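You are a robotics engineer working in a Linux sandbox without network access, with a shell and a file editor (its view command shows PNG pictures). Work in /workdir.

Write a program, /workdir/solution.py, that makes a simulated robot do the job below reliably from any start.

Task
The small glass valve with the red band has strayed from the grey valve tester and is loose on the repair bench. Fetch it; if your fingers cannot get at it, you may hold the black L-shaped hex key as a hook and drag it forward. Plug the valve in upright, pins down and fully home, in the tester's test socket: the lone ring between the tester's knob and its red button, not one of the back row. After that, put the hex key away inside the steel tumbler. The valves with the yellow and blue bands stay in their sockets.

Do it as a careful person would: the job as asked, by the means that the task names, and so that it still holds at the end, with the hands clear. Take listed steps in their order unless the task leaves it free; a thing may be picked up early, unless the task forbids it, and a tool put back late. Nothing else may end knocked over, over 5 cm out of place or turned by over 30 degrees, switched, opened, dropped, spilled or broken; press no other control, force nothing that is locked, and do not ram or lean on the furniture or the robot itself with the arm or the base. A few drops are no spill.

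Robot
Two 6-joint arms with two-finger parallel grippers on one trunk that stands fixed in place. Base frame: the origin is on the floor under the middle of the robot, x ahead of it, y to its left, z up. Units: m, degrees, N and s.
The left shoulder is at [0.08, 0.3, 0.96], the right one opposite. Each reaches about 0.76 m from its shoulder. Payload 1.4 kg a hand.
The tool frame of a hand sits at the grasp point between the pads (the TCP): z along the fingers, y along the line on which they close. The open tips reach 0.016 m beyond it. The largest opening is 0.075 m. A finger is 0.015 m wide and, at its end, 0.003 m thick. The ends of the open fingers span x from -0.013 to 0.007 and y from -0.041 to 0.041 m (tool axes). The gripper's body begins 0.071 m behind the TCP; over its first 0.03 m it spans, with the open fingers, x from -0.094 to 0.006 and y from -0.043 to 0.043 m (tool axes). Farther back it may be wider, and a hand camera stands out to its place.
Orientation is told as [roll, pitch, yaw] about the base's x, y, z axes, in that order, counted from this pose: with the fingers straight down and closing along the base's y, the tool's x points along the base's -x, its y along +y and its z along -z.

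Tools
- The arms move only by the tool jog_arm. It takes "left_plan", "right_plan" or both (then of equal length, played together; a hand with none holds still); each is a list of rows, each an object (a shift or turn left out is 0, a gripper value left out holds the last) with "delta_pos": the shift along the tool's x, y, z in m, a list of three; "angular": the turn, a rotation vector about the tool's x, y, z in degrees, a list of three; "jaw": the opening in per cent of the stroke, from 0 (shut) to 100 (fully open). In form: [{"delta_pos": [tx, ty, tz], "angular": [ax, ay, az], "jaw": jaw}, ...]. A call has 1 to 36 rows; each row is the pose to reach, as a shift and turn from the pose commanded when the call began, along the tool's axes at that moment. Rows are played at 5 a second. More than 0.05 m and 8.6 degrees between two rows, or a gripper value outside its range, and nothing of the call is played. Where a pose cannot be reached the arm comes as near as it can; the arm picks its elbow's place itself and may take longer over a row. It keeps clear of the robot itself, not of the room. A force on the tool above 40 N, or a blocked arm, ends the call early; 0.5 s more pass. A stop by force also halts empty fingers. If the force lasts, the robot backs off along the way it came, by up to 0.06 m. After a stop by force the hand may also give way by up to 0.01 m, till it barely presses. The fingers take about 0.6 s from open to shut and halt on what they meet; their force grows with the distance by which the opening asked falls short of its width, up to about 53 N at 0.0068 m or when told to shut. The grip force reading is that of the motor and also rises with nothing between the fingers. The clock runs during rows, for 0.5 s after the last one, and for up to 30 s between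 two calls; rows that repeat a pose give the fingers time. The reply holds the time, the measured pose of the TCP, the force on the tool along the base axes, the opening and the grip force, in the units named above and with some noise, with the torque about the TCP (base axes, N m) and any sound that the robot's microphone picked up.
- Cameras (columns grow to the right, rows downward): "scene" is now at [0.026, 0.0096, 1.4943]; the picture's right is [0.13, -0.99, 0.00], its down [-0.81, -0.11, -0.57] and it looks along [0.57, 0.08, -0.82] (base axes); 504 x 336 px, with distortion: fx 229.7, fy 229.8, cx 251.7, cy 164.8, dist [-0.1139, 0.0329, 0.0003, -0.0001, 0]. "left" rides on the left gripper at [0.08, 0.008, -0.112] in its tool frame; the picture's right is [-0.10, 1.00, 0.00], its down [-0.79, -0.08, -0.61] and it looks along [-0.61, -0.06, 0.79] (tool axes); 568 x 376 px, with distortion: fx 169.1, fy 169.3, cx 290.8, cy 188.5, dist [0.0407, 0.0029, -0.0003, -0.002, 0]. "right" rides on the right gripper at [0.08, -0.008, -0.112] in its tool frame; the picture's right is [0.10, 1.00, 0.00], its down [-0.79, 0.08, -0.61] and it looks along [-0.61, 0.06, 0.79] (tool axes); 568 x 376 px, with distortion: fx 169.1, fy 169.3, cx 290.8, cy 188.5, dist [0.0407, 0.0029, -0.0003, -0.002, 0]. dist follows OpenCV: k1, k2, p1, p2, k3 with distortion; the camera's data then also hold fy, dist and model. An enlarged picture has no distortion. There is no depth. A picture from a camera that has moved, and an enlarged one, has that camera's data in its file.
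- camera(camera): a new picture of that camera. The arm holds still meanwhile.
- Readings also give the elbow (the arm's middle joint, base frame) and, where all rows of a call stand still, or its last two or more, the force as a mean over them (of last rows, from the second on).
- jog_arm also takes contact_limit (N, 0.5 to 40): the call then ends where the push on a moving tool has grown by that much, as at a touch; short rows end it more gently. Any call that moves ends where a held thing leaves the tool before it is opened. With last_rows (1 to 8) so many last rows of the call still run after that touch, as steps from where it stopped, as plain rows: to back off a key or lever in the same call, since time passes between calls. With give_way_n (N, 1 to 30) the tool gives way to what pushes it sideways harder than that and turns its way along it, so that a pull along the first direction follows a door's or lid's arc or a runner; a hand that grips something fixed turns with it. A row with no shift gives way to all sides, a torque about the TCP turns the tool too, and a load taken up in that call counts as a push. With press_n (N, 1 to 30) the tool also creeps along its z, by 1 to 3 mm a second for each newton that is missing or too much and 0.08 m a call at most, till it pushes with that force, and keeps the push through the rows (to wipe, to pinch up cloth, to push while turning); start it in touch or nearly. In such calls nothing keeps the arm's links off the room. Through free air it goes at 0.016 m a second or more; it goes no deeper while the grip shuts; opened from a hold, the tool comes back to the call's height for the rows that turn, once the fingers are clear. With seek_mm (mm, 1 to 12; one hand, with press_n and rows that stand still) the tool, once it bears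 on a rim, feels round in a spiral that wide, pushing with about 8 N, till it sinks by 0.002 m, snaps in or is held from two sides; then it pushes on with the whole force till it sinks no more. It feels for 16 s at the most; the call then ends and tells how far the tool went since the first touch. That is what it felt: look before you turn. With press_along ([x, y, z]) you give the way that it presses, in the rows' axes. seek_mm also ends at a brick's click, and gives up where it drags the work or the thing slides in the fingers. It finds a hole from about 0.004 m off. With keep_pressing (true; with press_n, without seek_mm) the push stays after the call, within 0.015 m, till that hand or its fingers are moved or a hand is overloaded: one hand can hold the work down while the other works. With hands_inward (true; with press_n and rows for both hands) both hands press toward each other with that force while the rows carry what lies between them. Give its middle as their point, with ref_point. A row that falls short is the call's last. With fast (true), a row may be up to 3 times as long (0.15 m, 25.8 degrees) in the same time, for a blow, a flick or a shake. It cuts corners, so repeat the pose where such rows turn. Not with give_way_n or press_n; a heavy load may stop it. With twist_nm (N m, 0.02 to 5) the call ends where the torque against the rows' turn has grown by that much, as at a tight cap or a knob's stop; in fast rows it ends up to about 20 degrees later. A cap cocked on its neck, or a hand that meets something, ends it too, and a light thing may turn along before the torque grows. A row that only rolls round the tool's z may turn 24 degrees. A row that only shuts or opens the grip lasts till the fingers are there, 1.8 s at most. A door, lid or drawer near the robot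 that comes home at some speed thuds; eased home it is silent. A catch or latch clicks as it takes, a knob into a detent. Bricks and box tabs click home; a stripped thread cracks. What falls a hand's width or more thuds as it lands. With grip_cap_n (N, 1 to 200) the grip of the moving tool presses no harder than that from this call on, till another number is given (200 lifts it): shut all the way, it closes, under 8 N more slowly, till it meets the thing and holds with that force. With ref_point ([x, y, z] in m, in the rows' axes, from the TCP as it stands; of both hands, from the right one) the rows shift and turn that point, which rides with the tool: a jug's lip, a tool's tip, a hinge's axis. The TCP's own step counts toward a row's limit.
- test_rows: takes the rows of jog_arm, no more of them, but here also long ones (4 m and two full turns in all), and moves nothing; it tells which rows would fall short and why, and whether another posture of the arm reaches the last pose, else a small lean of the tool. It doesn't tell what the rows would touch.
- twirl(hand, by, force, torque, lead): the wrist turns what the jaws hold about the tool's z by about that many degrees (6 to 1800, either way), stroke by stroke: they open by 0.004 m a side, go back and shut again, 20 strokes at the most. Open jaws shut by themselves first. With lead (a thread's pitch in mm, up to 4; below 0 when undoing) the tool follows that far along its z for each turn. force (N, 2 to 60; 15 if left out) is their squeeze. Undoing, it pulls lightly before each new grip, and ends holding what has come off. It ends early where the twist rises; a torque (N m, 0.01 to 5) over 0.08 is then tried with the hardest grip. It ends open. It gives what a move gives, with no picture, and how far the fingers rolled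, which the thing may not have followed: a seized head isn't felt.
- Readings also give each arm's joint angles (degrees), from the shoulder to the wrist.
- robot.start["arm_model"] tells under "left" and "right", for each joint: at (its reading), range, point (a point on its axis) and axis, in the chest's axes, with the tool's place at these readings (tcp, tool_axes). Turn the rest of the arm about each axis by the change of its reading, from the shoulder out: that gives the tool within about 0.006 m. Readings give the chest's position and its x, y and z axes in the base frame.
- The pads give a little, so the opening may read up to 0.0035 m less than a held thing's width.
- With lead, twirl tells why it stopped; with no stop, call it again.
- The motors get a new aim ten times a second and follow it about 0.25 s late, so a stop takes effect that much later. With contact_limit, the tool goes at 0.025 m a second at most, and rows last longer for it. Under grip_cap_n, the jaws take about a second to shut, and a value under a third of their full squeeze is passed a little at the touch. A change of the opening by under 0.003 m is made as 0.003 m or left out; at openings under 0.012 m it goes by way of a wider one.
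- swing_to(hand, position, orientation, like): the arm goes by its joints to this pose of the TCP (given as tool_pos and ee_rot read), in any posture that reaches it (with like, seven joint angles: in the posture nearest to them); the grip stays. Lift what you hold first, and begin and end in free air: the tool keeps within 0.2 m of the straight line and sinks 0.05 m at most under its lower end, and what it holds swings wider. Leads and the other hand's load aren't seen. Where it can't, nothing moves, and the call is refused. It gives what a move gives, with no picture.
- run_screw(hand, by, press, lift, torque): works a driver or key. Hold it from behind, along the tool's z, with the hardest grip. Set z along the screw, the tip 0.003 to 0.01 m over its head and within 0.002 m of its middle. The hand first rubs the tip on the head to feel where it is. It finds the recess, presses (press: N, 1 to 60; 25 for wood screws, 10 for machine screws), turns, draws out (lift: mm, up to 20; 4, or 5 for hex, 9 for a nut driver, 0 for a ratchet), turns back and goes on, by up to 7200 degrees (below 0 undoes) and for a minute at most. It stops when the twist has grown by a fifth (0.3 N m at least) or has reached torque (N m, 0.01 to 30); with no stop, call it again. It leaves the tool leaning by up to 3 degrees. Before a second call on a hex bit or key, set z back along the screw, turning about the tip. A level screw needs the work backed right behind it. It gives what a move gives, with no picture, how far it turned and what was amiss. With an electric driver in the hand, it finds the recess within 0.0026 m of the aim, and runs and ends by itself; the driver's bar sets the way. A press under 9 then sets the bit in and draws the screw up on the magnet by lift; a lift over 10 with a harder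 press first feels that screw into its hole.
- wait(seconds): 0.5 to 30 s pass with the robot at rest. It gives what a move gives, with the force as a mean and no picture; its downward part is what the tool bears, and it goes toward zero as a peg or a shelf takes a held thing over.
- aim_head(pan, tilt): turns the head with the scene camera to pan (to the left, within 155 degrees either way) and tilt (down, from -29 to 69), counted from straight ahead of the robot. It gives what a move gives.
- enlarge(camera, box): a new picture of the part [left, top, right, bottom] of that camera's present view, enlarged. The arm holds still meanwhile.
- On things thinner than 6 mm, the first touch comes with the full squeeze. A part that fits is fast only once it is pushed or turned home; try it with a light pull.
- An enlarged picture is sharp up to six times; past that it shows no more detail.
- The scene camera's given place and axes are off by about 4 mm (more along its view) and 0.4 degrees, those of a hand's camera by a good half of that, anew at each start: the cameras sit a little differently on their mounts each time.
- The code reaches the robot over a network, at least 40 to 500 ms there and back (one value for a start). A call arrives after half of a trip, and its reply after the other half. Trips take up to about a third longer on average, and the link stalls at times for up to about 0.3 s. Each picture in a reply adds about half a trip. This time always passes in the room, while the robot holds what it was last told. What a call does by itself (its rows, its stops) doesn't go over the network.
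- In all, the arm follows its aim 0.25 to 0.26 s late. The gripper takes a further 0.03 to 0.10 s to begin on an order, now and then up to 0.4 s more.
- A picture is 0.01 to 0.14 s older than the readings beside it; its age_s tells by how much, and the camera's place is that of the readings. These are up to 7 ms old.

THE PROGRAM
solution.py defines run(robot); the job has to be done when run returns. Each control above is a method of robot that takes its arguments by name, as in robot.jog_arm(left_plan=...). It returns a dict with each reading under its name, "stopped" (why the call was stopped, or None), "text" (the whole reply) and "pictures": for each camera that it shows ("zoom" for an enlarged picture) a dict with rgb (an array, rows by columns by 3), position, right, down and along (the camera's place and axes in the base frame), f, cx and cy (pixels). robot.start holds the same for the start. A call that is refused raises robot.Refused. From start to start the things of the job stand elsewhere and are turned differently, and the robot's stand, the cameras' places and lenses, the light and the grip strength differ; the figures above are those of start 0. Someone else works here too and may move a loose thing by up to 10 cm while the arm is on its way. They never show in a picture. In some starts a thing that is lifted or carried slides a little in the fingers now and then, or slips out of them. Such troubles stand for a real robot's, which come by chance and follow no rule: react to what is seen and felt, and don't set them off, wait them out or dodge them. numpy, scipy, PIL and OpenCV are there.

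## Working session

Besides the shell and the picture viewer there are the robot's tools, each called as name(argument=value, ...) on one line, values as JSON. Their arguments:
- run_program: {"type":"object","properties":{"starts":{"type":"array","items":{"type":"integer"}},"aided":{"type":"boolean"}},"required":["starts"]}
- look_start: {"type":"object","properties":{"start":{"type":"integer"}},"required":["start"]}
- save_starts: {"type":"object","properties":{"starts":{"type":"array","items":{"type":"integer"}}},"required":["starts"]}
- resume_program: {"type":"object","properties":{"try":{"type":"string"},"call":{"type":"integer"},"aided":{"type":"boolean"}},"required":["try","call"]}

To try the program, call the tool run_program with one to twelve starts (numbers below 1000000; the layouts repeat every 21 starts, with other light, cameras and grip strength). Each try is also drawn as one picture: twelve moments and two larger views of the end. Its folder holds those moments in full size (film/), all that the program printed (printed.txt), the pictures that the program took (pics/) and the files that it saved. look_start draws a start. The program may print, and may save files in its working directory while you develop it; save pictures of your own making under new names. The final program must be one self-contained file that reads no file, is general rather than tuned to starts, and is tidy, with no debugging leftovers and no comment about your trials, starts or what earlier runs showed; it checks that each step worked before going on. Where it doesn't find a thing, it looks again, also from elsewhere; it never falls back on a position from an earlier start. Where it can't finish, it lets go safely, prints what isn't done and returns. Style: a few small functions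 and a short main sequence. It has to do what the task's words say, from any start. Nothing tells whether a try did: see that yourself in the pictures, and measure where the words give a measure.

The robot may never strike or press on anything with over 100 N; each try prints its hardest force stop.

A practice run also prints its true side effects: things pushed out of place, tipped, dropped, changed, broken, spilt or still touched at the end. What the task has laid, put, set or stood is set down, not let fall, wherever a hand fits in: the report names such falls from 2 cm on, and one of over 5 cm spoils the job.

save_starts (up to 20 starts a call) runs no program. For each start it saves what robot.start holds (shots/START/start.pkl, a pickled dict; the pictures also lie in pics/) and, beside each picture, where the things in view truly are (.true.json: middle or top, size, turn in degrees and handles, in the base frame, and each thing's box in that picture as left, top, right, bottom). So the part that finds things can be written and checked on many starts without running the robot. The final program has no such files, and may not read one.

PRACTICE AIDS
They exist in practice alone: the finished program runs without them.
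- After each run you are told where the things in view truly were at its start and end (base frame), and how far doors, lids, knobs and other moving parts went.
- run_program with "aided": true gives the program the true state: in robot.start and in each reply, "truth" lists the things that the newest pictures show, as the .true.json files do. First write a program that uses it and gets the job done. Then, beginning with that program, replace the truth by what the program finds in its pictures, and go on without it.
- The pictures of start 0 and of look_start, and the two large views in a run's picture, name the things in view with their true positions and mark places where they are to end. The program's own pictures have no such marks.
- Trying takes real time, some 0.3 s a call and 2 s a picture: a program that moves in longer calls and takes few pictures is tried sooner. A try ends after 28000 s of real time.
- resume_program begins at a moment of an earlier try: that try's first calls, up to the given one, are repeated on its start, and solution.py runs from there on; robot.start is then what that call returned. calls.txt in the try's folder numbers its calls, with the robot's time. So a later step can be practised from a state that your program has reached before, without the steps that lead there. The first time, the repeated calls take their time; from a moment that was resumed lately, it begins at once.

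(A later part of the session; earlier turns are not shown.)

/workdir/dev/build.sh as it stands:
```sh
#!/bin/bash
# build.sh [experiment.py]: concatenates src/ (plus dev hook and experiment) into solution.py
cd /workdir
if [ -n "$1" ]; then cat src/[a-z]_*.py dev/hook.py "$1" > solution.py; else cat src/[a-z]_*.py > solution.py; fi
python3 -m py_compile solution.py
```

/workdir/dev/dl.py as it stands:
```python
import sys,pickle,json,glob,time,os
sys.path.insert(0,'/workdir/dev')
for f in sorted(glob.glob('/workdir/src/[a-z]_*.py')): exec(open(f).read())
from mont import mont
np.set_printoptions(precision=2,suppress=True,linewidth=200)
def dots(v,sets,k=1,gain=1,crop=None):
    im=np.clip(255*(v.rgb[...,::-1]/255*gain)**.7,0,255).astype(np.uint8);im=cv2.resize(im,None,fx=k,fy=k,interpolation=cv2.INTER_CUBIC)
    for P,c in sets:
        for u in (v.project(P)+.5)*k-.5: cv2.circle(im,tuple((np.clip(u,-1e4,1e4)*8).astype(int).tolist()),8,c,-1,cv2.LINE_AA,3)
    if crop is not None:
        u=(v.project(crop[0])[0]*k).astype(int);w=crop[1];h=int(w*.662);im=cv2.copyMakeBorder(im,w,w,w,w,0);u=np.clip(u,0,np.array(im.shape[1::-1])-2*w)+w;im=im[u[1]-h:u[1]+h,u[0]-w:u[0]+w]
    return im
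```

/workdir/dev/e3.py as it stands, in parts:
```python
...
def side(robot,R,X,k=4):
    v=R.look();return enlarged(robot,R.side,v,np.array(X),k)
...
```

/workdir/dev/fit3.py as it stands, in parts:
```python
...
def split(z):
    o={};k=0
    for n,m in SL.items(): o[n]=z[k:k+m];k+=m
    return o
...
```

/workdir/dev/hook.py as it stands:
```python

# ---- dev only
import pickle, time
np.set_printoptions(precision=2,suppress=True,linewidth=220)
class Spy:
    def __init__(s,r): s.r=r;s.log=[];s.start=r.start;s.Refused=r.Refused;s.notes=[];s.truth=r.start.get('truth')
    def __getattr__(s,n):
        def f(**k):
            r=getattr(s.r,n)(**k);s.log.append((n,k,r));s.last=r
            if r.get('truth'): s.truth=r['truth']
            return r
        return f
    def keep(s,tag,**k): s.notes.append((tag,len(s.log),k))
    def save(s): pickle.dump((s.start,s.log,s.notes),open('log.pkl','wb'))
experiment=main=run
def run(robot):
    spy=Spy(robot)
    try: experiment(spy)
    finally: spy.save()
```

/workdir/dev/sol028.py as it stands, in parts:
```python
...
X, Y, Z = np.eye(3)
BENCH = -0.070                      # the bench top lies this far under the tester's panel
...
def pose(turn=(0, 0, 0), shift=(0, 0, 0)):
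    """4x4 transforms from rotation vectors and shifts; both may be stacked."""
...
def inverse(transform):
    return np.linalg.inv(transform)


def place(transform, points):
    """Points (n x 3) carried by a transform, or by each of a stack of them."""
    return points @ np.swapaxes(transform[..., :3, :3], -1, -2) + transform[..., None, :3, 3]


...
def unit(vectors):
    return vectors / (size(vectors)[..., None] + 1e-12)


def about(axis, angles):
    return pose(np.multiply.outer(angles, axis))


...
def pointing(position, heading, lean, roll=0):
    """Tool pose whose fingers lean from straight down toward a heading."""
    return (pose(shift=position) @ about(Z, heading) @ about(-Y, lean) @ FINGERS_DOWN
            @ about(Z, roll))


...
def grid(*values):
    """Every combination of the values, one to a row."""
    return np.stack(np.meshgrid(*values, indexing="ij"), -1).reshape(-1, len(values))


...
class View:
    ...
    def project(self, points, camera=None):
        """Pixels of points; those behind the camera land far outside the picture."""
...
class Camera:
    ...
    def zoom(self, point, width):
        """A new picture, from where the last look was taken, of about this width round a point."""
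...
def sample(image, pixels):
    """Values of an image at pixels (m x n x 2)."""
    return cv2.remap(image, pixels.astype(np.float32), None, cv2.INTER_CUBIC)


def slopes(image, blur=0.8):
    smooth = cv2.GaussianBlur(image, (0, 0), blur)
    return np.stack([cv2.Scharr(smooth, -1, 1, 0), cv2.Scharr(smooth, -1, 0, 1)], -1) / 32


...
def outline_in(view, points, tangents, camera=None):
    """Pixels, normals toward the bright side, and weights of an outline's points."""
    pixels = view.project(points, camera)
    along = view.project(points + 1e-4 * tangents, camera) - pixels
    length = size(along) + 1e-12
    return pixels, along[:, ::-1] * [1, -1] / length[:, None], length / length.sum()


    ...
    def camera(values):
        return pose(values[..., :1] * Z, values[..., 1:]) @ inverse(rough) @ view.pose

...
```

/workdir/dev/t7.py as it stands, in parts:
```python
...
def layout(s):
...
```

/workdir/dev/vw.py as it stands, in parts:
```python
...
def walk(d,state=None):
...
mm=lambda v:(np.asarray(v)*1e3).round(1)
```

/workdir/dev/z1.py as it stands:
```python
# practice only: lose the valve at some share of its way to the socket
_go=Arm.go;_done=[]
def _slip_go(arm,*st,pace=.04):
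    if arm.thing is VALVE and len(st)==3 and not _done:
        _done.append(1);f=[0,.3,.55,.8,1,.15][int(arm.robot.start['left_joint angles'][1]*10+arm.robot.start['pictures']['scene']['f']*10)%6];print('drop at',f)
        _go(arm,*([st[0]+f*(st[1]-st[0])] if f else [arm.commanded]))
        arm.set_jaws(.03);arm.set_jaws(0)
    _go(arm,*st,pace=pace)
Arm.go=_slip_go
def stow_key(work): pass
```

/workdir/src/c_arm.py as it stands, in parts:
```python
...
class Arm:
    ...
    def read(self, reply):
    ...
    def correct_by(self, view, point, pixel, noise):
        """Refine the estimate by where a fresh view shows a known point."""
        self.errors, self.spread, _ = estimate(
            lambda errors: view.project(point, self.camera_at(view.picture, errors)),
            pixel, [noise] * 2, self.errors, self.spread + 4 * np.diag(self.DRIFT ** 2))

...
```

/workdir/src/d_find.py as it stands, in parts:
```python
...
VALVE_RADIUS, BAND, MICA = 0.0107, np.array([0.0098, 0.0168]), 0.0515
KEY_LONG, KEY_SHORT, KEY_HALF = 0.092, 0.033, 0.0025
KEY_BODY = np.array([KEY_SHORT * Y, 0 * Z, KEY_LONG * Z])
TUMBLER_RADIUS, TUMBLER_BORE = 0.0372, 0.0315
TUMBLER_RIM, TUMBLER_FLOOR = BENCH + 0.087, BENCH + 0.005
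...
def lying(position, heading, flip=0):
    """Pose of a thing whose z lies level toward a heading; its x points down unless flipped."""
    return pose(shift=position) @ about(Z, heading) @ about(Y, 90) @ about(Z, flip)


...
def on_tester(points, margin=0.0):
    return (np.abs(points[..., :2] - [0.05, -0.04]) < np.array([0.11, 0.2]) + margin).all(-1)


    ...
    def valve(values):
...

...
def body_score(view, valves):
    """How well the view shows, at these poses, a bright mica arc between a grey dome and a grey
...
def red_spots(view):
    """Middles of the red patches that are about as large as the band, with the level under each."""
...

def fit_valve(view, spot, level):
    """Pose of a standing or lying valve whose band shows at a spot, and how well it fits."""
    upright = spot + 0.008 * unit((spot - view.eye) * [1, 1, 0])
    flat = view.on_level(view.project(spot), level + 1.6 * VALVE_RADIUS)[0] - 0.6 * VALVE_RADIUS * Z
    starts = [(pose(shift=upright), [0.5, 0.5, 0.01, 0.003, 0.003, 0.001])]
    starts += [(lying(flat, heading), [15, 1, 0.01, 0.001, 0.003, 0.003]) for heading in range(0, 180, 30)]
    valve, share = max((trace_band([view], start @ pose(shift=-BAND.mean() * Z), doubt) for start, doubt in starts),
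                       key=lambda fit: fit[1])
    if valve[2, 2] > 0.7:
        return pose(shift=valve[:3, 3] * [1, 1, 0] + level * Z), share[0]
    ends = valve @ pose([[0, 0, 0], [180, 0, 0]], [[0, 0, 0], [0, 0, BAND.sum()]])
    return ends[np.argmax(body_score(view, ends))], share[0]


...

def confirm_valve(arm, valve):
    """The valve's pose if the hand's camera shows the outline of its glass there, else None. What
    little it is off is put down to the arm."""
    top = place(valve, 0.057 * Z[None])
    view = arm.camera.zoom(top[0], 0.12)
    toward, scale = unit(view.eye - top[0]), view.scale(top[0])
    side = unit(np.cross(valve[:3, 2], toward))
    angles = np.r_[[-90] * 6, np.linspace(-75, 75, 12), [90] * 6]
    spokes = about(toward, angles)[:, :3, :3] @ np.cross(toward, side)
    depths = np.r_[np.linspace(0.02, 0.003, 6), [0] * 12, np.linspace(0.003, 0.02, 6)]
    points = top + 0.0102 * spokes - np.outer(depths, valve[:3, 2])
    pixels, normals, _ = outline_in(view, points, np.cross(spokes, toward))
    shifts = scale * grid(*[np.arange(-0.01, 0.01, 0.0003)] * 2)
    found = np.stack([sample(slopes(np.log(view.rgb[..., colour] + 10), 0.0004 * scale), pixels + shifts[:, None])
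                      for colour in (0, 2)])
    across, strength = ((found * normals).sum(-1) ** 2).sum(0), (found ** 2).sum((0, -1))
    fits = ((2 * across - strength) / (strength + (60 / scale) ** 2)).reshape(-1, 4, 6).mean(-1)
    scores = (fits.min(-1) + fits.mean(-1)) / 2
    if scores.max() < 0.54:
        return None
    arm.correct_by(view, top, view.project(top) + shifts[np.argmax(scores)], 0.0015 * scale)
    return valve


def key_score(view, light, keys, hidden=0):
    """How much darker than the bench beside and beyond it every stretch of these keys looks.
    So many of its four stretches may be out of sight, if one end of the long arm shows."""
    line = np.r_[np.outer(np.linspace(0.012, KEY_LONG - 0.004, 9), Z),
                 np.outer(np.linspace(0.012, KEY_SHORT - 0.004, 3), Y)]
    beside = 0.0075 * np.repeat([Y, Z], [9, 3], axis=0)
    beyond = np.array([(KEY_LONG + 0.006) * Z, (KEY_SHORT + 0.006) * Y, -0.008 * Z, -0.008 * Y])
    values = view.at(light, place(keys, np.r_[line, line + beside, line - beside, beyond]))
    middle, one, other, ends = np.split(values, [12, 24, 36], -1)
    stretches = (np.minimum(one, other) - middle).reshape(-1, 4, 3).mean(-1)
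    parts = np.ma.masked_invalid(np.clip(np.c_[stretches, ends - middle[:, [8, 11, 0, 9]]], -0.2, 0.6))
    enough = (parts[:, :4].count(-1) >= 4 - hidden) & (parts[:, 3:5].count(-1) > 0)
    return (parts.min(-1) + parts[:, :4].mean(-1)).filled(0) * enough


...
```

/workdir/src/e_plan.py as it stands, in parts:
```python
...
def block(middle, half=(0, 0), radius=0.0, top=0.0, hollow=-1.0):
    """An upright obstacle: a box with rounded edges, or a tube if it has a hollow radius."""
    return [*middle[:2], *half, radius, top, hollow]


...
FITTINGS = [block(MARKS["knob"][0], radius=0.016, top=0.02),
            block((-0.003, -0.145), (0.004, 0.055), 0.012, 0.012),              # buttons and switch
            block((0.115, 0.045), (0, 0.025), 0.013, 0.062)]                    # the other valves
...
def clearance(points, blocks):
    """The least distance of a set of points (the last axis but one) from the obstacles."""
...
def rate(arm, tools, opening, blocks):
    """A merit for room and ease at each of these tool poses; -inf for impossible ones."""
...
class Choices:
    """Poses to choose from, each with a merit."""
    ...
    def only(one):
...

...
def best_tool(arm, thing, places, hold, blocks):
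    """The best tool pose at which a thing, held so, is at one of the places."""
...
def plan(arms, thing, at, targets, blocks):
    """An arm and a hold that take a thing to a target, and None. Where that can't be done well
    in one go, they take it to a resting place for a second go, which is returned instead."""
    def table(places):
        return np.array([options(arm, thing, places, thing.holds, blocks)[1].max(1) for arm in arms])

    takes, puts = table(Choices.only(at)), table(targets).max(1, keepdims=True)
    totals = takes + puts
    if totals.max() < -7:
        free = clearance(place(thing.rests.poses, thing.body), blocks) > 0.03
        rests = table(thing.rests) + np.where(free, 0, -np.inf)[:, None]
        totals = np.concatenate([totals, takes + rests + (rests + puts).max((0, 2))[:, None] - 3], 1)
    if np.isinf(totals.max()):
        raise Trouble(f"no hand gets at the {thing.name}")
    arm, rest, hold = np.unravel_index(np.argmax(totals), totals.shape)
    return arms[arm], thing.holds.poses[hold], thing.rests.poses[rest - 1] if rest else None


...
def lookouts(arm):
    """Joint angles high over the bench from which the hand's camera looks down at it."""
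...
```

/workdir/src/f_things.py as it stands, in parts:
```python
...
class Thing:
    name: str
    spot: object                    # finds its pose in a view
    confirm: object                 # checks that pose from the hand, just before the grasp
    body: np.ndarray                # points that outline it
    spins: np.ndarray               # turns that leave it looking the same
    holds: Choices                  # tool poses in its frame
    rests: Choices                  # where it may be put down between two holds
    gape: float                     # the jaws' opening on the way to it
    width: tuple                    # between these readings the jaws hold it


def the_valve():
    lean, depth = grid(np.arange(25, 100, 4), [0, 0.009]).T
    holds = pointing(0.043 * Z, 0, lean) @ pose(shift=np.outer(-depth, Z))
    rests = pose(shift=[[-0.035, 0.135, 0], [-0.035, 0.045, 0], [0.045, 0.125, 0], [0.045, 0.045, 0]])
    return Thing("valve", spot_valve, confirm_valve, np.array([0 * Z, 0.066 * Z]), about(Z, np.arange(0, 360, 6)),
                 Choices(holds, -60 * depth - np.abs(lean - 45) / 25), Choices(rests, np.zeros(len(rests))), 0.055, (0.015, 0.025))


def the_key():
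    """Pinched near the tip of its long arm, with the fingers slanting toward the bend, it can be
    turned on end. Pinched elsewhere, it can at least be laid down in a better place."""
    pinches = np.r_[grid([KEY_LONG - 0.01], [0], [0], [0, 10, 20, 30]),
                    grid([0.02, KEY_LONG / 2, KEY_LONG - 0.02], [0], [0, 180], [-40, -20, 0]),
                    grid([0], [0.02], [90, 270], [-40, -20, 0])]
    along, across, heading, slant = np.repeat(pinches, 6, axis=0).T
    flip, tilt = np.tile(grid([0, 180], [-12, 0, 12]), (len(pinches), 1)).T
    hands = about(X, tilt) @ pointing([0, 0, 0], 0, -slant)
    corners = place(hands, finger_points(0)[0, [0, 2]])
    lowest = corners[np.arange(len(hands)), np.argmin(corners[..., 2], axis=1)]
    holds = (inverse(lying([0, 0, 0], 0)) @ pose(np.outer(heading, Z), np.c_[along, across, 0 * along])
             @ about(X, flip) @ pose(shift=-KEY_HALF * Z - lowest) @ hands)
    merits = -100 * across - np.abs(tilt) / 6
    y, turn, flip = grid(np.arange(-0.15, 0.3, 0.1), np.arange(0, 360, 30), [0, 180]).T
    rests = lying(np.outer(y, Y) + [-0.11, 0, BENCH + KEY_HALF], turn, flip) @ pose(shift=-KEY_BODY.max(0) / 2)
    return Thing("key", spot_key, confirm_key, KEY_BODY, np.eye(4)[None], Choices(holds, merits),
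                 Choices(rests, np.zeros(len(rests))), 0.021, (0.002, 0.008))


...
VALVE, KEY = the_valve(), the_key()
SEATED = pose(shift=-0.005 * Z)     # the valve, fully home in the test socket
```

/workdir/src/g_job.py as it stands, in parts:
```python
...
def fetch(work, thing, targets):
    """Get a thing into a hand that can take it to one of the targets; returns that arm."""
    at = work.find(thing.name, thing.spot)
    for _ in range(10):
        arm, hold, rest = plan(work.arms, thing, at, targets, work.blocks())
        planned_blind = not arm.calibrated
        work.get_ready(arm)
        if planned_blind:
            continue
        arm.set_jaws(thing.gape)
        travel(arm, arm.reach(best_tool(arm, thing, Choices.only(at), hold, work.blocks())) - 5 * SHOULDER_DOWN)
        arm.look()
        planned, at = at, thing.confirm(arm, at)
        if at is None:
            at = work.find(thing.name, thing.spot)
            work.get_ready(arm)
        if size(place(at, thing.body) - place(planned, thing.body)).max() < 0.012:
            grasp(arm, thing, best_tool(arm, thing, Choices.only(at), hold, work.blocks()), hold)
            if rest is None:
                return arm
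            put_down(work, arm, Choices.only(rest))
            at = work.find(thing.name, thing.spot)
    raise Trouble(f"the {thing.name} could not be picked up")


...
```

```bash
cd /workdir && cp -r src dev/src029 && python3 - <<'E'
import re
p='/workdir/src/f_things.py';s=open(p).read()
old=s[s.index('def the_valve():'):s.index('def the_key():')]
new='''def on_bare_bench(heights, turns, middle):
    """Poses of a thing that lies, turned any way, on the strip of bench in front of the tester."""
    y, z, turn, flip = grid(np.arange(-0.15, 0.3, 0.1), heights, np.arange(0, 360, 30), turns).T
    return lying(np.c_[0 * y - 0.11, y, BENCH + z], turn, flip) @ pose(shift=-middle)


def the_valve():
    """Held from over its top it can be plugged in. The other holds serve to turn it round on the
    bench if it has fallen over."""
    leans = np.r_[grid(np.arange(25, 100, 4), [0]), grid([110, 125, 140], [0]),
                  grid(np.arange(40, 111, 14), [180])]
    lean, roll = np.repeat(leans, 2, axis=0).T
    depth = np.tile([0, 0.009], len(leans))
    holds = pointing(VALVE_GRIP, 0, lean, roll) @ pose(shift=np.outer(-depth, Z))
    rests = np.r_[pose(shift=grid([-0.035, 0.045], [0.045, 0.13], [0])),
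                  on_bare_bench([VALVE_RADIUS], [0], 0.033 * Z)]
    return Thing("valve", spot_valve, confirm_valve, np.array([0 * Z, 0.066 * Z]), about(Z, np.arange(0, 360, 6)),
                 Choices(holds, -60 * depth - np.minimum(np.abs(lean - 45) / 25, 1.5)), Choices(rests, np.zeros(len(rests))), 0.055, (0.015, 0.025))


'''
s=s.replace(old,new)
open(p,'w').write(s)
p='/workdir/src/d_find.py';s=open(p).read()
s=s.replace("KEY_LONG, KEY_SHORT, KEY_HALF =","VALVE_GRIP = 0.043 * Z\nKEY_LONG, KEY_SHORT, KEY_HALF =")
open(p,'w').write(s)
E
cat > dev/t26.py <<'E'
# coverage of lying valves: t26.py N seed starts
exec(open('/workdir/dev/t7.py').read().split("if __name__")[0])
N,seed=int(sys.argv[1]),int(sys.argv[2]);rng=np.random.default_rng(seed)
for s in map(int,sys.argv[3:]):
    r,arms,T,S=layout(s);I=inverse(S);arms=[a for a in arms if len(lookouts(a))>50]
    tum=place(I,np.array([T['steel tumbler']['centre']]))[0] if 'steel tumbler' in T else [-.1,-.15]
    blocks=FITTINGS+[block(tum,radius=TUMBLER_RADIUS,top=TUMBLER_RIM,hollow=.031)]
    n=0
    while n<N:
        f=rng.random();c=np.array([.074,.26,0])*f+rng.normal(0,.03,3)*[1,1,0];h=rng.uniform(0,360)
        at=lying(c+VALVE_RADIUS*Z,h)@pose(shift=-.033*Z);P=place(at,np.linspace(0*Z,.066*Z,7))
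        if not on_tester(P[1:-1],-.003).all():
            if on_tester(P,.012).any() or (P[:,0]<.05).any(): continue
            at=pose(shift=BENCH*Z)@at
        elif clearance(P,FITTINGS)<.011: continue
        n+=1;out=[];t=time.time();a0=at
        try:
            for k in range(3):
                a,hold,rest=plan(arms,VALVE,at,Choices.only(SEATED),blocks)
                st=VALVE.starts(at) if hasattr(VALVE,'starts') else Choices.only(at)
                g=best_tool(a,VALVE,st,hold,blocks);e=best_tool(a,VALVE,Choices.only(SEATED if rest is None else rest),hold,blocks)
                out.append('%s L%.0f r%.0f skew%.0f m%.1f/%.1f'%(a.side[0],np.degrees(np.arccos(-hold[2,2])),hold[1,1],np.degrees(np.arcsin(abs(g[:3,1]@at[:3,2]))),rate(a,g[None],VALVE.gape,blocks)[0],rate(a,e[None],VALVE.gape,blocks)[0])+('' if rest is None else ' ->%s z%.0f'%((rest[:2,3]*1e3).round(),rest[2,2])))
                if rest is None: break
                at=rest
            else: out.append('LOOP')
        except Trouble as e: out.append('FAIL')
        print(s,(c[:2]*1e3).round(),'%.0f'%h,'B' if a0[2,3]<0 else 'P',' | '.join(out),'%.0fs'%(time.time()-t),flush=True)
E
(python3 dev/t26.py 14 0 0 > /tmp/a.txt &  python3 dev/t26.py 14 1 4 > /tmp/b.txt; wait); cat /tmp/a.txt /tmp/b.txt
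```

```text
0 [107. 266.] 337 B FAIL 3s
0 [-3. 36.] 152 P l L54 r-1 skew0 m-5.6/-2.3 ->[-35. 130.] z1 | l L45 r1 skew0 m-1.0/-1.1 4s
0 [ 43. -13.] 222 P FAIL 3s
0 [110. 290.] 300 B FAIL 3s
0 [24. 60.] 19 P FAIL 3s
0 [ 97. 214.] 38 B FAIL 3s
0 [116. 203.] 149 B FAIL 3s
0 [119. 233.] 353 B FAIL 3s
0 [ 78. 280.] 296 B FAIL 3s
0 [ 66. 102.] 264 P FAIL 3s
0 [ 59. 111.] 24 P l L140 r1 skew0 m-4.3/-3.8 ->[-110.  217.] z0 | l L77 r1 skew0 m-2.9/-0.7 6s
0 [ 60. 113.] 93 P FAIL 3s
0 [14. 40.] 211 P l L40 r-1 skew0 m-4.1/-2.1 ->[-35. 130.] z1 | l L45 r1 skew0 m-1.0/-1.1 4s
0 [13.  0.] 4 P l L140 r1 skew0 m-2.5/-3.8 ->[-110.  217.] z0 | l L77 r1 skew0 m-2.9/-0.7 6s
4 [ 15. 127.] 10 P l L97 r1 skew0 m-4.4/-1.9 ->[-94. 121.] z0 | l L40 r-1 skew0 m-3.2/-1.8 3s
4 [ 35. 109.] 94 P FAIL 3s
4 [102. 101.] 221 P FAIL 3s
4 [ 88. 223.] 22 B FAIL 3s
4 [ 41. 134.] 295 P l L89 r1 skew0 m-9.1/-4.6 ->[45. 45.] z1 | l L45 r1 skew0 m-0.6/-0.7 3s
4 [-26.  49.] 170 P l L40 r-1 skew0 m-2.5/-1.8 0s
4 [48. 30.] 212 P l L40 r-1 skew0 m-2.2/-1.8 0s
4 [29. -4.] 319 P l L110 r1 skew0 m-1.4/-1.1 ->[-126.  221.] z0 | l L81 r1 skew0 m-2.4/-1.4 6s
4 [25. -3.] 114 P l L40 r-1 skew0 m-2.5/-1.8 0s
4 [-36. 105.] 261 P l L54 r-1 skew0 m-14.8/-5.1 3s
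4 [37. 63.] 88 P FAIL 3s
4 [10. 12.] 164 P l L40 r-1 skew0 m-1.8/-1.8 0s
4 [ 89. 107.] 161 P l L40 r-1 skew0 m-1.9/-1.8 0s
4 [-27.  64.] 182 P l L40 r-1 skew0 m-1.8/-1.8 0s
```

```bash
cd /workdir && python3 - <<'E'
p='/workdir/src/f_things.py';s=open(p).read()
s=s.replace('''    width: tuple                    # between these readings the jaws hold it
''','''    width: tuple                    # between these readings the jaws hold it

    def starts(self, at):
        """Poses in which it may be gripped: the shutting jaws turn a lying valve into line."""
        skews = np.arange(-60, 61, 15) if self is VALVE and at[2, 2] < 0.5 else np.zeros(1)
        middle = place(at, VALVE_GRIP[None])[0]
        return Choices(pose(np.outer(skews, Z), middle) @ pose(shift=-middle) @ at, -(skews / 30) ** 2)
''')
open(p,'w').write(s)
p='/workdir/src/e_plan.py';s=open(p).read()
s=s.replace("takes, puts = table(Choices.only(at)), table(targets).max(1, keepdims=True)","takes, puts = (table(places).max(1, keepdims=True) for places in (thing.starts(at), targets))")
open(p,'w').write(s)
E
(python3 dev/t26.py 14 0 0 > /tmp/a.txt &  python3 dev/t26.py 14 1 4 > /tmp/b.txt; wait); cat /tmp/a.txt /tmp/b.txt
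```

```text
0 [107. 266.] 337 B FAIL 3s
0 [-3. 36.] 152 P l L40 r-1 skew15 m-3.1/-2.1 ->[-35. 130.] z1 | l L45 r1 skew0 m-1.0/-1.1 4s
0 [ 43. -13.] 222 P l L40 r-1 skew45 m-2.9/-2.1 ->[-35. 130.] z1 | l L45 r1 skew0 m-1.0/-1.1 4s
0 [110. 290.] 300 B FAIL 3s
0 [24. 60.] 19 P l L140 r1 skew45 m-2.8/-3.8 ->[-110.  217.] z0 | l L77 r1 skew0 m-2.9/-0.7 7s
0 [ 97. 214.] 38 B FAIL 3s
0 [116. 203.] 149 B FAIL 3s
0 [119. 233.] 353 B FAIL 3s
0 [ 78. 280.] 296 B FAIL 3s
0 [ 66. 102.] 264 P l L40 r-1 skew59 m-4.8/-2.1 ->[-35. 130.] z1 | l L45 r1 skew0 m-1.0/-1.1 4s
0 [ 59. 111.] 24 P l L140 r1 skew15 m-2.5/-3.8 ->[-110.  217.] z0 | l L77 r1 skew0 m-2.9/-0.7 7s
0 [ 60. 113.] 93 P l L40 r-1 skew59 m-3.6/-2.1 ->[-35. 130.] z1 | l L45 r1 skew0 m-1.0/-1.1 4s
0 [14. 40.] 211 P l L40 r-1 skew15 m-2.8/-2.1 ->[-35. 130.] z1 | l L45 r1 skew0 m-1.0/-1.1 5s
0 [13.  0.] 4 P l L140 r1 skew15 m-2.0/-3.8 ->[-110.  217.] z0 | l L77 r1 skew0 m-2.9/-0.7 8s
4 [ 15. 127.] 10 P l L85 r1 skew59 m-4.1/-2.4 3s
4 [ 35. 109.] 94 P l L81 r1 skew15 m-5.2/-1.4 3s
4 [102. 101.] 221 P l L40 r-1 skew59 m-3.5/-1.8 3s
4 [ 88. 223.] 22 B FAIL 3s
4 [ 41. 134.] 295 P l L40 r-1 skew60 m-2.6/-1.8 3s
4 [-26.  49.] 170 P l L40 r-1 skew15 m-1.9/-1.8 1s
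4 [48. 30.] 212 P l L40 r-1 skew0 m-2.2/-1.8 1s
4 [29. -4.] 319 P l L85 r1 skew30 m-4.5/-2.4 3s
4 [25. -3.] 114 P l L40 r-1 skew0 m-2.5/-1.8 1s
4 [-36. 105.] 261 P l L40 r-1 skew60 m-2.0/-1.8 3s
4 [37. 63.] 88 P l L40 r-1 skew60 m-2.1/-1.8 3s
4 [10. 12.] 164 P l L40 r-1 skew0 m-1.8/-1.8 1s
4 [ 89. 107.] 161 P l L40 r-1 skew0 m-1.9/-1.8 1s
4 [-27.  64.] 182 P l L40 r-1 skew0 m-1.8/-1.8 1s
```

```bash
cd /workdir && python3 - <<'E'
p='/workdir/src/f_things.py';s=open(p).read()
s=s.replace("np.arange(-60, 61, 15) if","np.arange(-45, 46, 15) if")
s=s.replace('''    rests: Choices                  # where''','''    final: np.ndarray               # which of the holds will do at its target
    rests: Choices                  # where''')
s=s.replace("1.5)), Choices(rests, np.zeros(len(rests))), 0.055","1.5)), roll == 0, Choices(rests, np.zeros(len(rests))), 0.055")
s=s.replace("Choices(holds, merits),\n","Choices(holds, merits), along > 0.08,\n")
open(p,'w').write(s)
p='/workdir/src/e_plan.py';s=open(p).read()
s=s.replace("""(thing.starts(at), targets))
""","""(thing.starts(at), targets))
    puts = np.where(thing.final, puts, -np.inf)
""")
open(p,'w').write(s)
p='/workdir/src/g_job.py';s=open(p).read()
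s=s.replace("best_tool(arm, thing, Choices.only(at), hold","best_tool(arm, thing, thing.starts(at), hold")
open(p,'w').write(s)
E
cat dev/t25.py | head -30
(python3 dev/t26.py 14 0 0 | grep " P " > /tmp/a.txt &  python3 dev/t26.py 14 1 4 | grep " P "> /tmp/b.txt; wait); cat /tmp/a.txt /tmp/b.txt
```

```text
# planner statistics on random key poses: t25.py N seed starts...
exec(open('/workdir/dev/t7.py').read().split("if __name__")[0])
N=int(sys.argv[1]);rng=np.random.default_rng(int(sys.argv[2]))
for s in map(int,sys.argv[3:]):
    r,arms,T,S=layout(s);arms=[a for a in arms if len(lookouts(a))>50];I=inverse(S);out=[];t0=time.time()
    tum=pose(shift=place(I,np.array([T['steel tumbler']['centre']]))[0]*[1,1,0]+TUMBLER_RIM*Z) if 'steel tumbler' in T else pose(shift=[-.1,-.15,TUMBLER_RIM])
    blocks=FITTINGS+[block((0,0),radius=.013,top=.062),block(tum[:2,3],radius=TUMBLER_RADIUS,top=TUMBLER_RIM,hollow=TUMBLER_BORE)]
    while len(out)<N:
        at=lying([rng.uniform(-.13,-.06),rng.uniform(.1,.36),BENCH+KEY_HALF],rng.uniform(0,360),180*rng.integers(2))@pose(shift=-KEY_BODY.max(0)/2)
        pts=place(at,KEY_BODY)
        if on_tester(pts,.004).any() or pts[:,0].max()>-.04: continue
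        txt=''
        for step in range(3):
            try: a,h,rest=plan(arms,KEY,at,inside(tum),blocks)
            except Trouble: txt+='X';break
            g=best_tool(a,KEY,Choices.only(at),h,blocks);e=best_tool(a,KEY,inside(tum) if rest is None else Choices.only(rest),h,blocks)
            room=lambda g:hand_clearance(a,g[None],.021,FLOORS+blocks)[0]*1e3
            txt+='%s%.0f'%(a.side[0],room(g))+('>' if rest is not None else ':%.0f/h%.0f'%(room(e),((e@inverse(h))[2,3]-TUMBLER_FLOOR)*1e3))
            if rest is None: break
            at=rest
        out.append(txt)
    print(s,mm(tum[:2,3]).round() if 0 else (tum[:2,3]*1e3).round(),' '.join(out),'%.1fs'%((time.time()-t0)/N),flush=True)
0 [-3. 36.] 152 P l L40 r-1 skew15 m-3.1/-2.1 ->[-35. 130.] z1 | l L45 r1 skew0 m-1.0/-1.1 4s
0 [ 43. -13.] 222 P l L40 r-1 skew45 m-2.9/-2.1 ->[-35. 130.] z1 | l L45 r1 skew0 m-1.0/-1.1 4s
0 [24. 60.] 19 P l L140 r1 skew45 m-2.8/-3.8 ->[-110.  217.] z0 | l L77 r1 skew0 m-2.9/-0.7 8s
0 [ 66. 102.] 264 P l L140 r1 skew45 m-9.2/-3.8 ->[-110.  217.] z0 | l L77 r1 skew0 m-2.9/-0.7 7s
0 [ 59. 111.] 24 P l L140 r1 skew15 m-2.5/-3.8 ->[-110.  217.] z0 | l L77 r1 skew0 m-2.9/-0.7 7s
0 [ 60. 113.] 93 P l L40 r-1 skew45 m-6.8/-2.1 ->[-35. 130.] z1 | l L45 r1 skew0 m-1.0/-1.1 4s
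0 [14. 40.] 211 P l L40 r-1 skew15 m-2.8/-2.1 ->[-35. 130.] z1 | l L45 r1 skew0 m-1.0/-1.1 4s
0 [13.  0.] 4 P l L140 r1 skew15 m-2.0/-3.8 ->[-110.  217.] z0 | l L77 r1 skew0 m-2.9/-0.7 7s
4 [ 15. 127.] 10 P l L85 r1 skew45 m-6.2/-2.4 3s
4 [ 35. 109.] 94 P l L81 r1 skew15 m-5.2/-1.4 3s
4 [102. 101.] 221 P l L96 r-1 skew44 m-17.5/-1.9 ->[-94. 221.] z0 | l L77 r1 skew0 m-2.5/-1.2 7s
4 [ 41. 134.] 295 P l L54 r-1 skew45 m-2.9/-1.8 ->[-35. 130.] z1 | l L45 r1 skew0 m-1.2/-0.7 4s
4 [-26.  49.] 170 P l L40 r-1 skew15 m-1.9/-1.8 ->[45. 45.] z1 | l L45 r1 skew0 m-0.6/-0.7 4s
4 [48. 30.] 212 P l L77 r1 skew30 m-3.4/-1.2 3s
4 [29. -4.] 319 P l L85 r1 skew30 m-4.5/-2.4 3s
4 [25. -3.] 114 P l L77 r1 skew15 m-2.9/-1.2 3s
4 [-36. 105.] 261 P l L81 r1 skew13 m-9.3/-1.4 3s
4 [37. 63.] 88 P l L54 r-1 skew45 m-2.3/-1.8 ->[-35. 130.] z1 | l L45 r1 skew0 m-1.2/-0.7 4s
4 [10. 12.] 164 P l L40 r-1 skew0 m-1.8/-1.8 ->[45. 45.] z1 | l L45 r1 skew0 m-0.6/-0.7 4s
4 [ 89. 107.] 161 P l L40 r-1 skew0 m-1.9/-1.8 ->[45. 45.] z1 | l L45 r1 skew0 m-0.6/-0.7 4s
4 [-27.  64.] 182 P l L40 r-1 skew0 m-1.8/-1.8 ->[45. 45.] z1 | l L45 r1 skew0 m-0.6/-0.7 4s
```

```bash
cd /workdir && python3 - <<'E'
p='/workdir/src/f_things.py';s=open(p).read()
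old=s[s.index('    return Thing("valve"'):s.index('def the_key():')]
new='''    merits = -60 * depth - np.minimum(np.abs(lean - 45) / 25, 1.5) - roll / 180
    return Thing("valve", spot_valve, confirm_valve, np.array([0 * Z, 0.066 * Z]), about(Z, np.arange(0, 360, 6)),
                 Choices(holds, merits), roll == 0, Choices(rests, 1.5 * (rests[:, 2, 2] - 1)), 0.055, (0.015, 0.025))


'''
s=s.replace(old,new)
old=s[s.index('    y, turn, flip = grid(np.arange(-0.15'):s.index('    return Thing("key"')]
s=s.replace(old,"    rests = on_bare_bench([KEY_HALF], [0, 180], KEY_BODY.max(0) / 2)\n")
open(p,'w').write(s)
p='/workdir/src/d_find.py';s=open(p).read()
old=s[s.index('def confirm_valve(arm, valve):'):s.index('def key_score(')]
new='''def confirm_valve(arm, valve):
    """The valve's pose if the hand's camera shows the outline of its glass there, else None. What
    little it is off is put down to the arm."""
    dome = place(valve, DOME[None])
    view = arm.camera.zoom(dome[0], 0.12)
    score, shift = match_glass(view, valve, 0.01)
    if score < 0.54:
        return None
    arm.correct_by(view, dome, view.project(dome) + shift, 0.0015 * view.scale(dome[0]))
    return valve


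'''
s=s.replace(old,new)
s=s.replace('''def fit_valve(view, spot, level):''','''def match_glass(view, valve, reach):
    """How well the outline of the glass's top fits within reach of this pose, and at what shift."""
    dome = place(valve, DOME[None])[0]
    toward, scale = unit(view.eye - dome), view.scale(dome)
    side = unit(np.cross(valve[:3, 2], toward))
    angles = np.r_[[-90] * 6, np.linspace(-75, 75, 12), [90] * 6]
    spokes = about(toward, angles)[:, :3, :3] @ np.cross(toward, side)
    depths = np.r_[np.linspace(0.02, 0.003, 6), [0] * 12, np.linspace(0.003, 0.02, 6)]
    points = dome + 0.0102 * spokes - np.outer(depths, valve[:3, 2])
    pixels, normals, _ = outline_in(view, points, np.cross(spokes, toward))
    shifts = scale * grid(*[np.arange(-reach, reach, 0.0003)] * 2)
    found = np.stack([sample(slopes(np.log(view.rgb[..., colour] + 10), 0.0004 * scale), pixels + shifts[:, None])
                      for colour in (0, 2)])
    across, strength = ((found * normals).sum(-1) ** 2).sum(0), (found ** 2).sum((0, -1))
    fits = ((2 * across - strength) / (strength + (60 / scale) ** 2)).reshape(-1, 4, 6).mean(-1)
    scores = (fits.min(-1) + fits.mean(-1)) / 2
    return scores.max(), shifts[np.argmax(scores)]


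def fit_valve(view, spot, level):''')
s=s.replace("    return ends[np.argmax(body_score(view, ends))], share[0]","    return max(ends, key=lambda end: match_glass(view, end, 0.006)[0]), share[0]")
s=s.replace("VALVE_GRIP = 0.043 * Z\n","VALVE_GRIP, DOME = 0.043 * Z, 0.057 * Z\n")
open(p,'w').write(s)
E
cat > dev/t27.py <<'E'
# lying-valve end test: t27.py RUN...
exec(open('/workdir/dev/vw.py').read())
for run in sys.argv[1:]:
    n=0
    for i,tag,v,tr,a in walk(run):
        if 'valve' not in tr or tr['valve'][1]['tilt']<45 or not tag.endswith('*'): continue
        c=tr['valve'][0]
        if v.scale(c)<1000: continue
        for spot,level in red_spots(v):
            val,sh=fit_valve(v,spot,level)
            if sh<.5: continue
            o=val@pose([180,0,0],[0,0,BAND.sum()])
            print(run,i,tag,'%.2f'%sh,mm(place(val,.033*Z[None])[0]-c),val[:3,2].round(1),'%.2f %.2f'%(match_glass(v,val,.006)[0],match_glass(v,o,.006)[0]));n+=1
        if n>=2: break
E
python3 dev/t27.py 029_start0 029_start8 029_start1 029_start3
```

```text
029_start0 49 scene* 0.69 [-0.5 -2.2  0.3] [-1.  -0.2 -0. ] 0.67 0.09
029_start0 50 scene* 0.69 [-0.8 -0.   0.4] [-1. -0. -0.] 0.86 0.10
029_start8 48 scene* 0.75 [-0.9 -0.2  0.9] [ 0.9 -0.4  0. ] 0.62 0.05
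029_start8 51 scene* 0.75 [-0.6  0.   0.8] [ 0.9 -0.4  0. ] 0.62 0.05
029_start1 48 scene* 0.69 [-0.9  0.5  1. ] [ 0.3  0.9 -0. ] 0.74 0.00
029_start1 51 scene* 0.72 [ 0.5 -0.4  1.1] [0.4 0.9 0. ] 0.71 -0.00
029_start3 47 scene* 0.69 [-3.  -0.6  0.9] [-0.  1. -0.] 0.25 0.08
029_start3 48 scene* 0.69 [-3.3 -0.8  0.9] [-0.  1. -0.] 0.23 0.10
```

```bash
cd /workdir && sed -i 's/f=\[0,.3,.55,.8,1,.15\]/f=[.7,.75,.85,.8,.9,.65]/' dev/z1.py && dev/build.sh dev/z1.py
```

```text
(no output)
```

run_program(starts=[0,8,4,13], aided=true)

```text
start 0: the program ran to its end; ended at 209 s after 110 calls; force stops 0; side effects: none; picture: runs/030_start0/film.png
truly, at the start (base frame, m): banded valve middle [0.7, 0.32, 0.853], turned 0.0 degrees; valve tester test socket middle [0.626, 0.06, 0.892], turned -90.0 degrees; hex key middle [0.509, 0.281, 0.822], turned 118.0 degrees; steel tumbler middle [0.524, -0.029, 0.864], turned 42.0 degrees; pickup winder crank middle [0.548, -0.37, 0.895], turned to 0.0 degrees (shut 0.0, open 360.0); heater voltage knob middle [0.626, 0.155, 0.899], turned to 0.0 degrees (shut 0.0, open 120.0); valve tester power switch middle [0.626, -0.14, 0.896], turned to -7.0 degrees (shut -7.0, open 7.0); shorts test button middle [0.621, -0.085, 0.894], slid to -0.0 (shut 0.0, open 0.003); pickup bobbin middle [0.716, -0.34, 0.895], turned to 0.0 degrees (shut 0.0, open 360.0); crimping lever middle [0.599, -0.55, 1.007], turned to -50.0 degrees (shut -50.0, open 3.0); emission test button middle [0.621, -0.03, 0.894], slid to -0.0 (shut 0.0, open 0.003); small parts drawer middle [0.636, 0.5, 0.716], slid to 0.0 (shut 0.0, open 0.3); banded valve middle [0.741, 0.13, 0.918], turned -90.0 degrees; solder reel middle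 [0.766, 0.42, 0.834], turned 0.0 degrees; waxing sponge middle [0.536, -0.67, 0.836]; banded valve middle [0.741, 0.08, 0.918], turned -90.0 degrees
truly, at the end (base frame, m): banded valve middle [0.626, 0.06, 0.919], turned -45.0 degrees; valve tester test socket middle [0.626, 0.06, 0.892], turned -90.0 degrees; steel tumbler middle [0.524, -0.029, 0.864], turned 42.0 degrees; emission test button middle [0.621, -0.03, 0.894], slid to -0.0 (shut 0.0, open 0.003); banded valve middle [0.741, 0.08, 0.918], turned -90.0 degrees; banded valve middle [0.741, 0.13, 0.918], turned -90.0 degrees; emission meter needle middle [0.724, -0.027, 0.894], turned to -0.0 degrees (shut 0.0, open 80.0); shorts test button middle [0.621, -0.085, 0.894], slid to -0.0 (shut 0.0, open 0.003); valve tester power switch middle [0.626, -0.14, 0.896], turned to -7.0 degrees (shut -7.0, open 7.0); current limit knob middle [0.897, 0.04, 0.948], turned to 135.0 degrees (shut 0.0, open 270.0); supply voltage knob middle [0.897, 0.11, 0.944], turned to 0.0 degrees (shut 0.0, open 210.0); string drawer middle [0.636, 0.0, 0.716], slid to 0.0 (shut 0.0, open 0.3); cross screwdriver middle [0.856, 0.0, 0.835], turned -88.0 degrees; supply power switch middle [0.9, 0.185, 0.952], turned to -7.0 degrees (shut -7.0, open 7.0); crimping lever middle [0.599, -0.55, 1.007], turned to -50.0 degrees (shut -50.0, open 3.0); dummy load switch middle [0.9, -0.135, 0.952], turned to -7.0 degrees (shut -7.0, open 7.0)
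truly, parts that move: pickup winder crank turns from 0 (shut) to 360 (open) degrees: 0 at the start, 0 to 0 on the way, 0 at the end; heater voltage knob turns from 0 (shut) to 120 (open) degrees: 0 at the start, 0 to 0 on the way, 0 at the end; valve tester power switch turns from -7 (shut) to 7 (open) degrees: -7 at the start, -7 to -7 on the way, -7 at the end; shorts test button slides from 0 (shut) to 3 (open) mm: -0 at the start, -0 to -0 on the way, -0 at the end; pickup bobbin turns from 0 (shut) to 360 (open) degrees: 0 at the start, 0 to 0 on the way, 0 at the end; crimping lever turns from -50 (shut) to 3 (open) degrees: -50 at the start, -50 to -50 on the way, -50 at the end; emission test button slides from 0 (shut) to 3 (open) mm: -0 at the start, -0 to -0 on the way, -0 at the end; small parts drawer slides from 0 (shut) to 300 (open) mm: 0 at the start, 0 to 0 on the way, 0 at the end
drop at 0.8
A try went wrong: the valve is not in the fingers.

start 8: the program ran to its end; ended at 135 s after 65 calls; force stops 0; side effects: none; picture: runs/030_start8/film.png
truly, at the start (base frame, m): banded valve middle [0.7, 0.37, 0.853], turned 0.0 degrees; valve tester test socket middle [0.626, 0.11, 0.892], turned -90.0 degrees; hex key middle [0.525, 0.423, 0.822], turned -16.0 degrees; steel tumbler middle [0.534, -0.186, 0.864], turned -45.0 degrees; pickup winder crank middle [0.548, -0.32, 0.895], turned to 0.0 degrees (shut 0.0, open 360.0); heater voltage knob middle [0.626, 0.205, 0.899], turned to 0.0 degrees (shut 0.0, open 120.0); crimping lever middle [0.599, -0.5, 1.007], turned to -50.0 degrees (shut -50.0, open 3.0); valve tester power switch middle [0.626, -0.09, 0.896], turned to -7.0 degrees (shut -7.0, open 7.0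); pickup bobbin middle [0.716, -0.29, 0.895], turned to 0.0 degrees (shut 0.0, open 360.0); waxing sponge middle [0.536, -0.62, 0.836]; shorts test button middle [0.621, -0.035, 0.894], slid to -0.0 (shut 0.0, open 0.003); emission test button middle [0.621, 0.02, 0.894], slid to -0.0 (shut 0.0, open 0.003); banded valve middle [0.741, 0.18, 0.918], turned -90.0 degrees; banded valve middle [0.741, 0.13, 0.918], turned -90.0 degrees; small parts drawer middle [0.636, 0.55, 0.716], slid to 0.0 (shut 0.0, open 0.3); string drawer middle [0.636, 0.05, 0.716], slid to 0.0 (shut 0.0, open 0.3)
truly, at the end (base frame, m): banded valve middle [0.687, 0.129, 0.9], turned 70.0 degrees; valve tester test socket middle [0.626, 0.11, 0.892], turned -90.0 degrees; hex key middle [0.525, 0.423, 0.822], turned -16.0 degrees; steel tumbler middle [0.534, -0.186, 0.864], turned -45.0 degrees; crimping lever middle [0.599, -0.5, 1.007], turned to -50.0 degrees (shut -50.0, open 3.0); waxing sponge middle [0.536, -0.62, 0.836]; pickup winder crank middle [0.548, -0.32, 0.895], turned to 0.0 degrees (shut 0.0, open 360.0)
truly, parts that move: pickup winder crank turns from 0 (shut) to 360 (open) degrees: 0 at the start, 0 to 0 on the way, 0 at the end; heater voltage knob turns from 0 (shut) to 120 (open) degrees: 0 at the start, 0 to 0 on the way, 0 at the end; crimping lever turns from -50 (shut) to 3 (open) degrees: -50 at the start, -50 to -50 on the way, -50 at the end; valve tester power switch turns from -7 (shut) to 7 (open) degrees: -7 at the start, -7 to -7 on the way, -7 at the end; pickup bobbin turns from 0 (shut) to 360 (open) degrees: 0 at the start, 0 to 0 on the way, 0 at the end; shorts test button slides from 0 (shut) to 3 (open) mm: -0 at the start, -0 to -0 on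 the way, -0 at the end; emission test button slides from 0 (shut) to 3 (open) mm: -0 at the start, -0 to -0 on the way, -0 at the end; small parts drawer slides from 0 (shut) to 300 (open) mm: 0 at the start, 0 to 0 on the way, 0 at the end
drop at 0.8
A try went wrong: the valve is not in the fingers.
A try went wrong: the left hand has no room there with the valve.
A try went wrong: no hand gets at the valve.
A try went wrong: no hand gets at the valve.
A try went wrong: no hand gets at the valve.
A try went wrong: no hand gets at the valve.
Not done: plugging the valve in and putting the key away, as every try went wrong.

start 4: the program ran to its end; ended at 348 s after 178 calls; force stops 0; side effects: none; picture: runs/030_start4/film.png
truly, at the start (base frame, m): banded valve middle [0.269, 0.792, 0.853], turned 45.0 degrees; hex key middle [0.141, 0.653, 0.822], turned 123.0 degrees; steel tumbler middle [0.553, 0.294, 0.864], turned 57.0 degrees; shorts test button middle [0.499, 0.45, 0.894], slid to -0.0 (shut 0.0, open 0.003); emission test button middle [0.46, 0.489, 0.894], slid to -0.0 (shut 0.0, open 0.003); pickup winder crank middle [0.649, 0.196, 0.895], turned to 0.0 degrees (shut 0.0, open 360.0); string drawer middle [0.45, 0.521, 0.716], slid to 0.0 (shut 0.0, open 0.3); emission meter needle middle [0.531, 0.563, 0.894], turned to -0.0 degrees (shut 0.0, open 80.0); banded valve middle [0.432, 0.687, 0.918], turned -45.0 degrees
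truly, at the end (base frame, m): banded valve middle [0.4, 0.556, 0.918], turned 71.0 degrees; valve tester test socket middle [0.4, 0.556, 0.892], turned -45.0 degrees; hex key middle [0.13, 0.642, 0.822], turned 129.0 degrees; steel tumbler middle [0.553, 0.294, 0.864], turned 57.0 degrees; heater voltage knob middle [0.333, 0.623, 0.899], turned to 0.0 degrees (shut 0.0, open 120.0); emission test button middle [0.46, 0.489, 0.894], slid to -0.0 (shut 0.0, open 0.003); banded valve middle [0.467, 0.651, 0.918], turned -45.0 degrees; banded valve middle [0.432, 0.687, 0.918], turned -45.0 degrees; emission meter needle middle [0.531, 0.563, 0.894], turned to -0.0 degrees (shut 0.0, open 80.0); shorts test button middle [0.499, 0.45, 0.894], slid to -0.0 (shut 0.0, open 0.003); valve tester power switch middle [0.542, 0.414, 0.896], turned to -7.0 degrees (shut -7.0, open 7.0); string drawer middle [0.45, 0.521, 0.716], slid to 0.0 (shut 0.0, open 0.3); current limit knob middle [0.606, 0.733, 0.948], turned to 135.0 degrees (shut 0.0, open 270.0); supply power switch middle [0.506, 0.838, 0.952], turned to -7.0 degrees (shut -7.0, open 7.0); dummy load switch middle [0.732, 0.612, 0.952], turned to -7.0 degrees (shut -7.0, open 7.0); extractor power switch middle [0.405, 0.893, 0.861], turned to -7.0 degrees (shut -7.0, open 7.0)
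truly, parts that move: shorts test button slides from 0 (shut) to 3 (open) mm: -0 at the start, -0 to -0 on the way, -0 at the end; emission test button slides from 0 (shut) to 3 (open) mm: -0 at the start, -0 to -0 on the way, -0 at the end; pickup winder crank turns from 0 (shut) to 360 (open) degrees: 0 at the start, 0 to 0 on the way, 0 at the end; string drawer slides from 0 (shut) to 300 (open) mm: 0 at the start, 0 to 0 on the way, 0 at the end; emission meter needle turns from 0 (shut) to 80 (open) degrees: -0 at the start, -0 to -0 on the way, -0 at the end; crimping lever turns from -50 (shut) to 3 (open) degrees: -50 at the start, -50 to -50 on the way, -50 at the end; dummy load switch turns from -7 (shut) to 7 (open) degrees: -7 at the start, -7 to -7 on the way, -7 at the end; heater voltage knob turns from 0 (shut) to 120 (open) degrees: 0 at the start, 0 to 0 on the way, 0 at the end
drop at 0.85
A try went wrong: the valve is not in the fingers.
A try went wrong: the valve is not seen at the socket.

start 13: the program ran to its end; ended at 206 s after 108 calls; force stops 0; side effects: none; picture: runs/030_start13/film.png
truly, at the start (base frame, m): banded valve middle [0.7, 0.22, 0.853], turned 0.0 degrees; valve tester test socket middle [0.626, -0.04, 0.892], turned -90.0 degrees; hex key middle [0.519, 0.067, 0.822], turned -64.0 degrees; steel tumbler middle [0.514, -0.151, 0.864], turned 69.0 degrees; pickup winder crank middle [0.548, -0.47, 0.895], turned to 0.0 degrees (shut 0.0, open 360.0); valve tester power switch middle [0.626, -0.24, 0.896], turned to -7.0 degrees (shut -7.0, open 7.0); shorts test button middle [0.621, -0.185, 0.894], slid to -0.0 (shut 0.0, open 0.003); turns counter reset button middle [0.608,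 -0.44, 0.944], slid to -0.0 (shut 0.0, open 0.003); emission test button middle [0.621, -0.13, 0.894], slid to -0.0 (shut 0.0, open 0.003); small parts drawer middle [0.636, 0.4, 0.716], slid to 0.0 (shut 0.0, open 0.3); heater voltage knob middle [0.626, 0.055, 0.899], turned to 0.0 degrees (shut 0.0, open 120.0); string drawer middle [0.636, -0.1, 0.716], slid to 0.0 (shut 0.0, open 0.3); soldering iron middle [0.781, 0.43, 0.863], turned -90.0 degrees; solder reel middle [0.766, 0.32, 0.834], turned 0.0 degrees; soldering iron stand middle [0.756, 0.43, 0.846], turned -90.0 degrees; iron cord middle [0.667, 0.572, 0.826]
truly, at the end (base frame, m): banded valve middle [0.624, -0.039, 0.919], turned -98.0 degrees; valve tester test socket middle [0.626, -0.04, 0.892], turned -90.0 degrees; hex key middle [0.519, 0.067, 0.822], turned -64.0 degrees; steel tumbler middle [0.514, -0.151, 0.864], turned 69.0 degrees; emission test button middle [0.621, -0.13, 0.894], slid to -0.0 (shut 0.0, open 0.003); banded valve middle [0.741, -0.02, 0.918], turned -90.0 degrees; banded valve middle [0.741, 0.03, 0.918], turned -90.0 degrees; emission meter needle middle [0.724, -0.127, 0.894], turned to -0.0 degrees (shut 0.0, open 80.0); shorts test button middle [0.621, -0.185, 0.894], slid to -0.0 (shut 0.0, open 0.003); valve tester power switch middle [0.626, -0.24, 0.896], turned to -7.0 degrees (shut -7.0, open 7.0); current limit knob middle [0.897, -0.06, 0.948], turned to 135.0 degrees (shut 0.0, open 270.0); supply voltage knob middle [0.897, 0.01, 0.944], turned to 0.0 degrees (shut 0.0, open 210.0); string drawer middle [0.636, -0.1, 0.716], slid to 0.0 (shut 0.0, open 0.3); supply power switch middle [0.9, 0.085, 0.952], turned to -7.0 degrees (shut -7.0, open 7.0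); pickup winder crank middle [0.548, -0.47, 0.895], turned to 0.0 degrees (shut 0.0, open 360.0); crimping lever middle [0.599, -0.65, 1.007], turned to -50.0 degrees (shut -50.0, open 3.0)
truly, parts that move: pickup winder crank turns from 0 (shut) to 360 (open) degrees: 0 at the start, 0 to 0 on the way, 0 at the end; valve tester power switch turns from -7 (shut) to 7 (open) degrees: -7 at the start, -7 to -7 on the way, -7 at the end; shorts test button slides from 0 (shut) to 3 (open) mm: -0 at the start, -0 to -0 on the way, -0 at the end; turns counter reset button slides from 0 (shut) to 3 (open) mm: -0 at the start, -0 to -0 on the way, -0 at the end; emission test button slides from 0 (shut) to 3 (open) mm: -0 at the start, -0 to -0 on the way, -0 at the end; small parts drawer slides from 0 (shut) to 300 (open) mm: 0 at the start, 0 to 0 on the way, 0 at the end; heater voltage knob turns from 0 (shut) to 120 (open) degrees: 0 at the start, 0 to 0 on the way, 0 at the end; string drawer slides from 0 (shut) to 300 (open) mm: 0 at the start, 0 to 0 on the way, 0 at the end
drop at 0.7
A try went wrong: the valve is not in the fingers.
```

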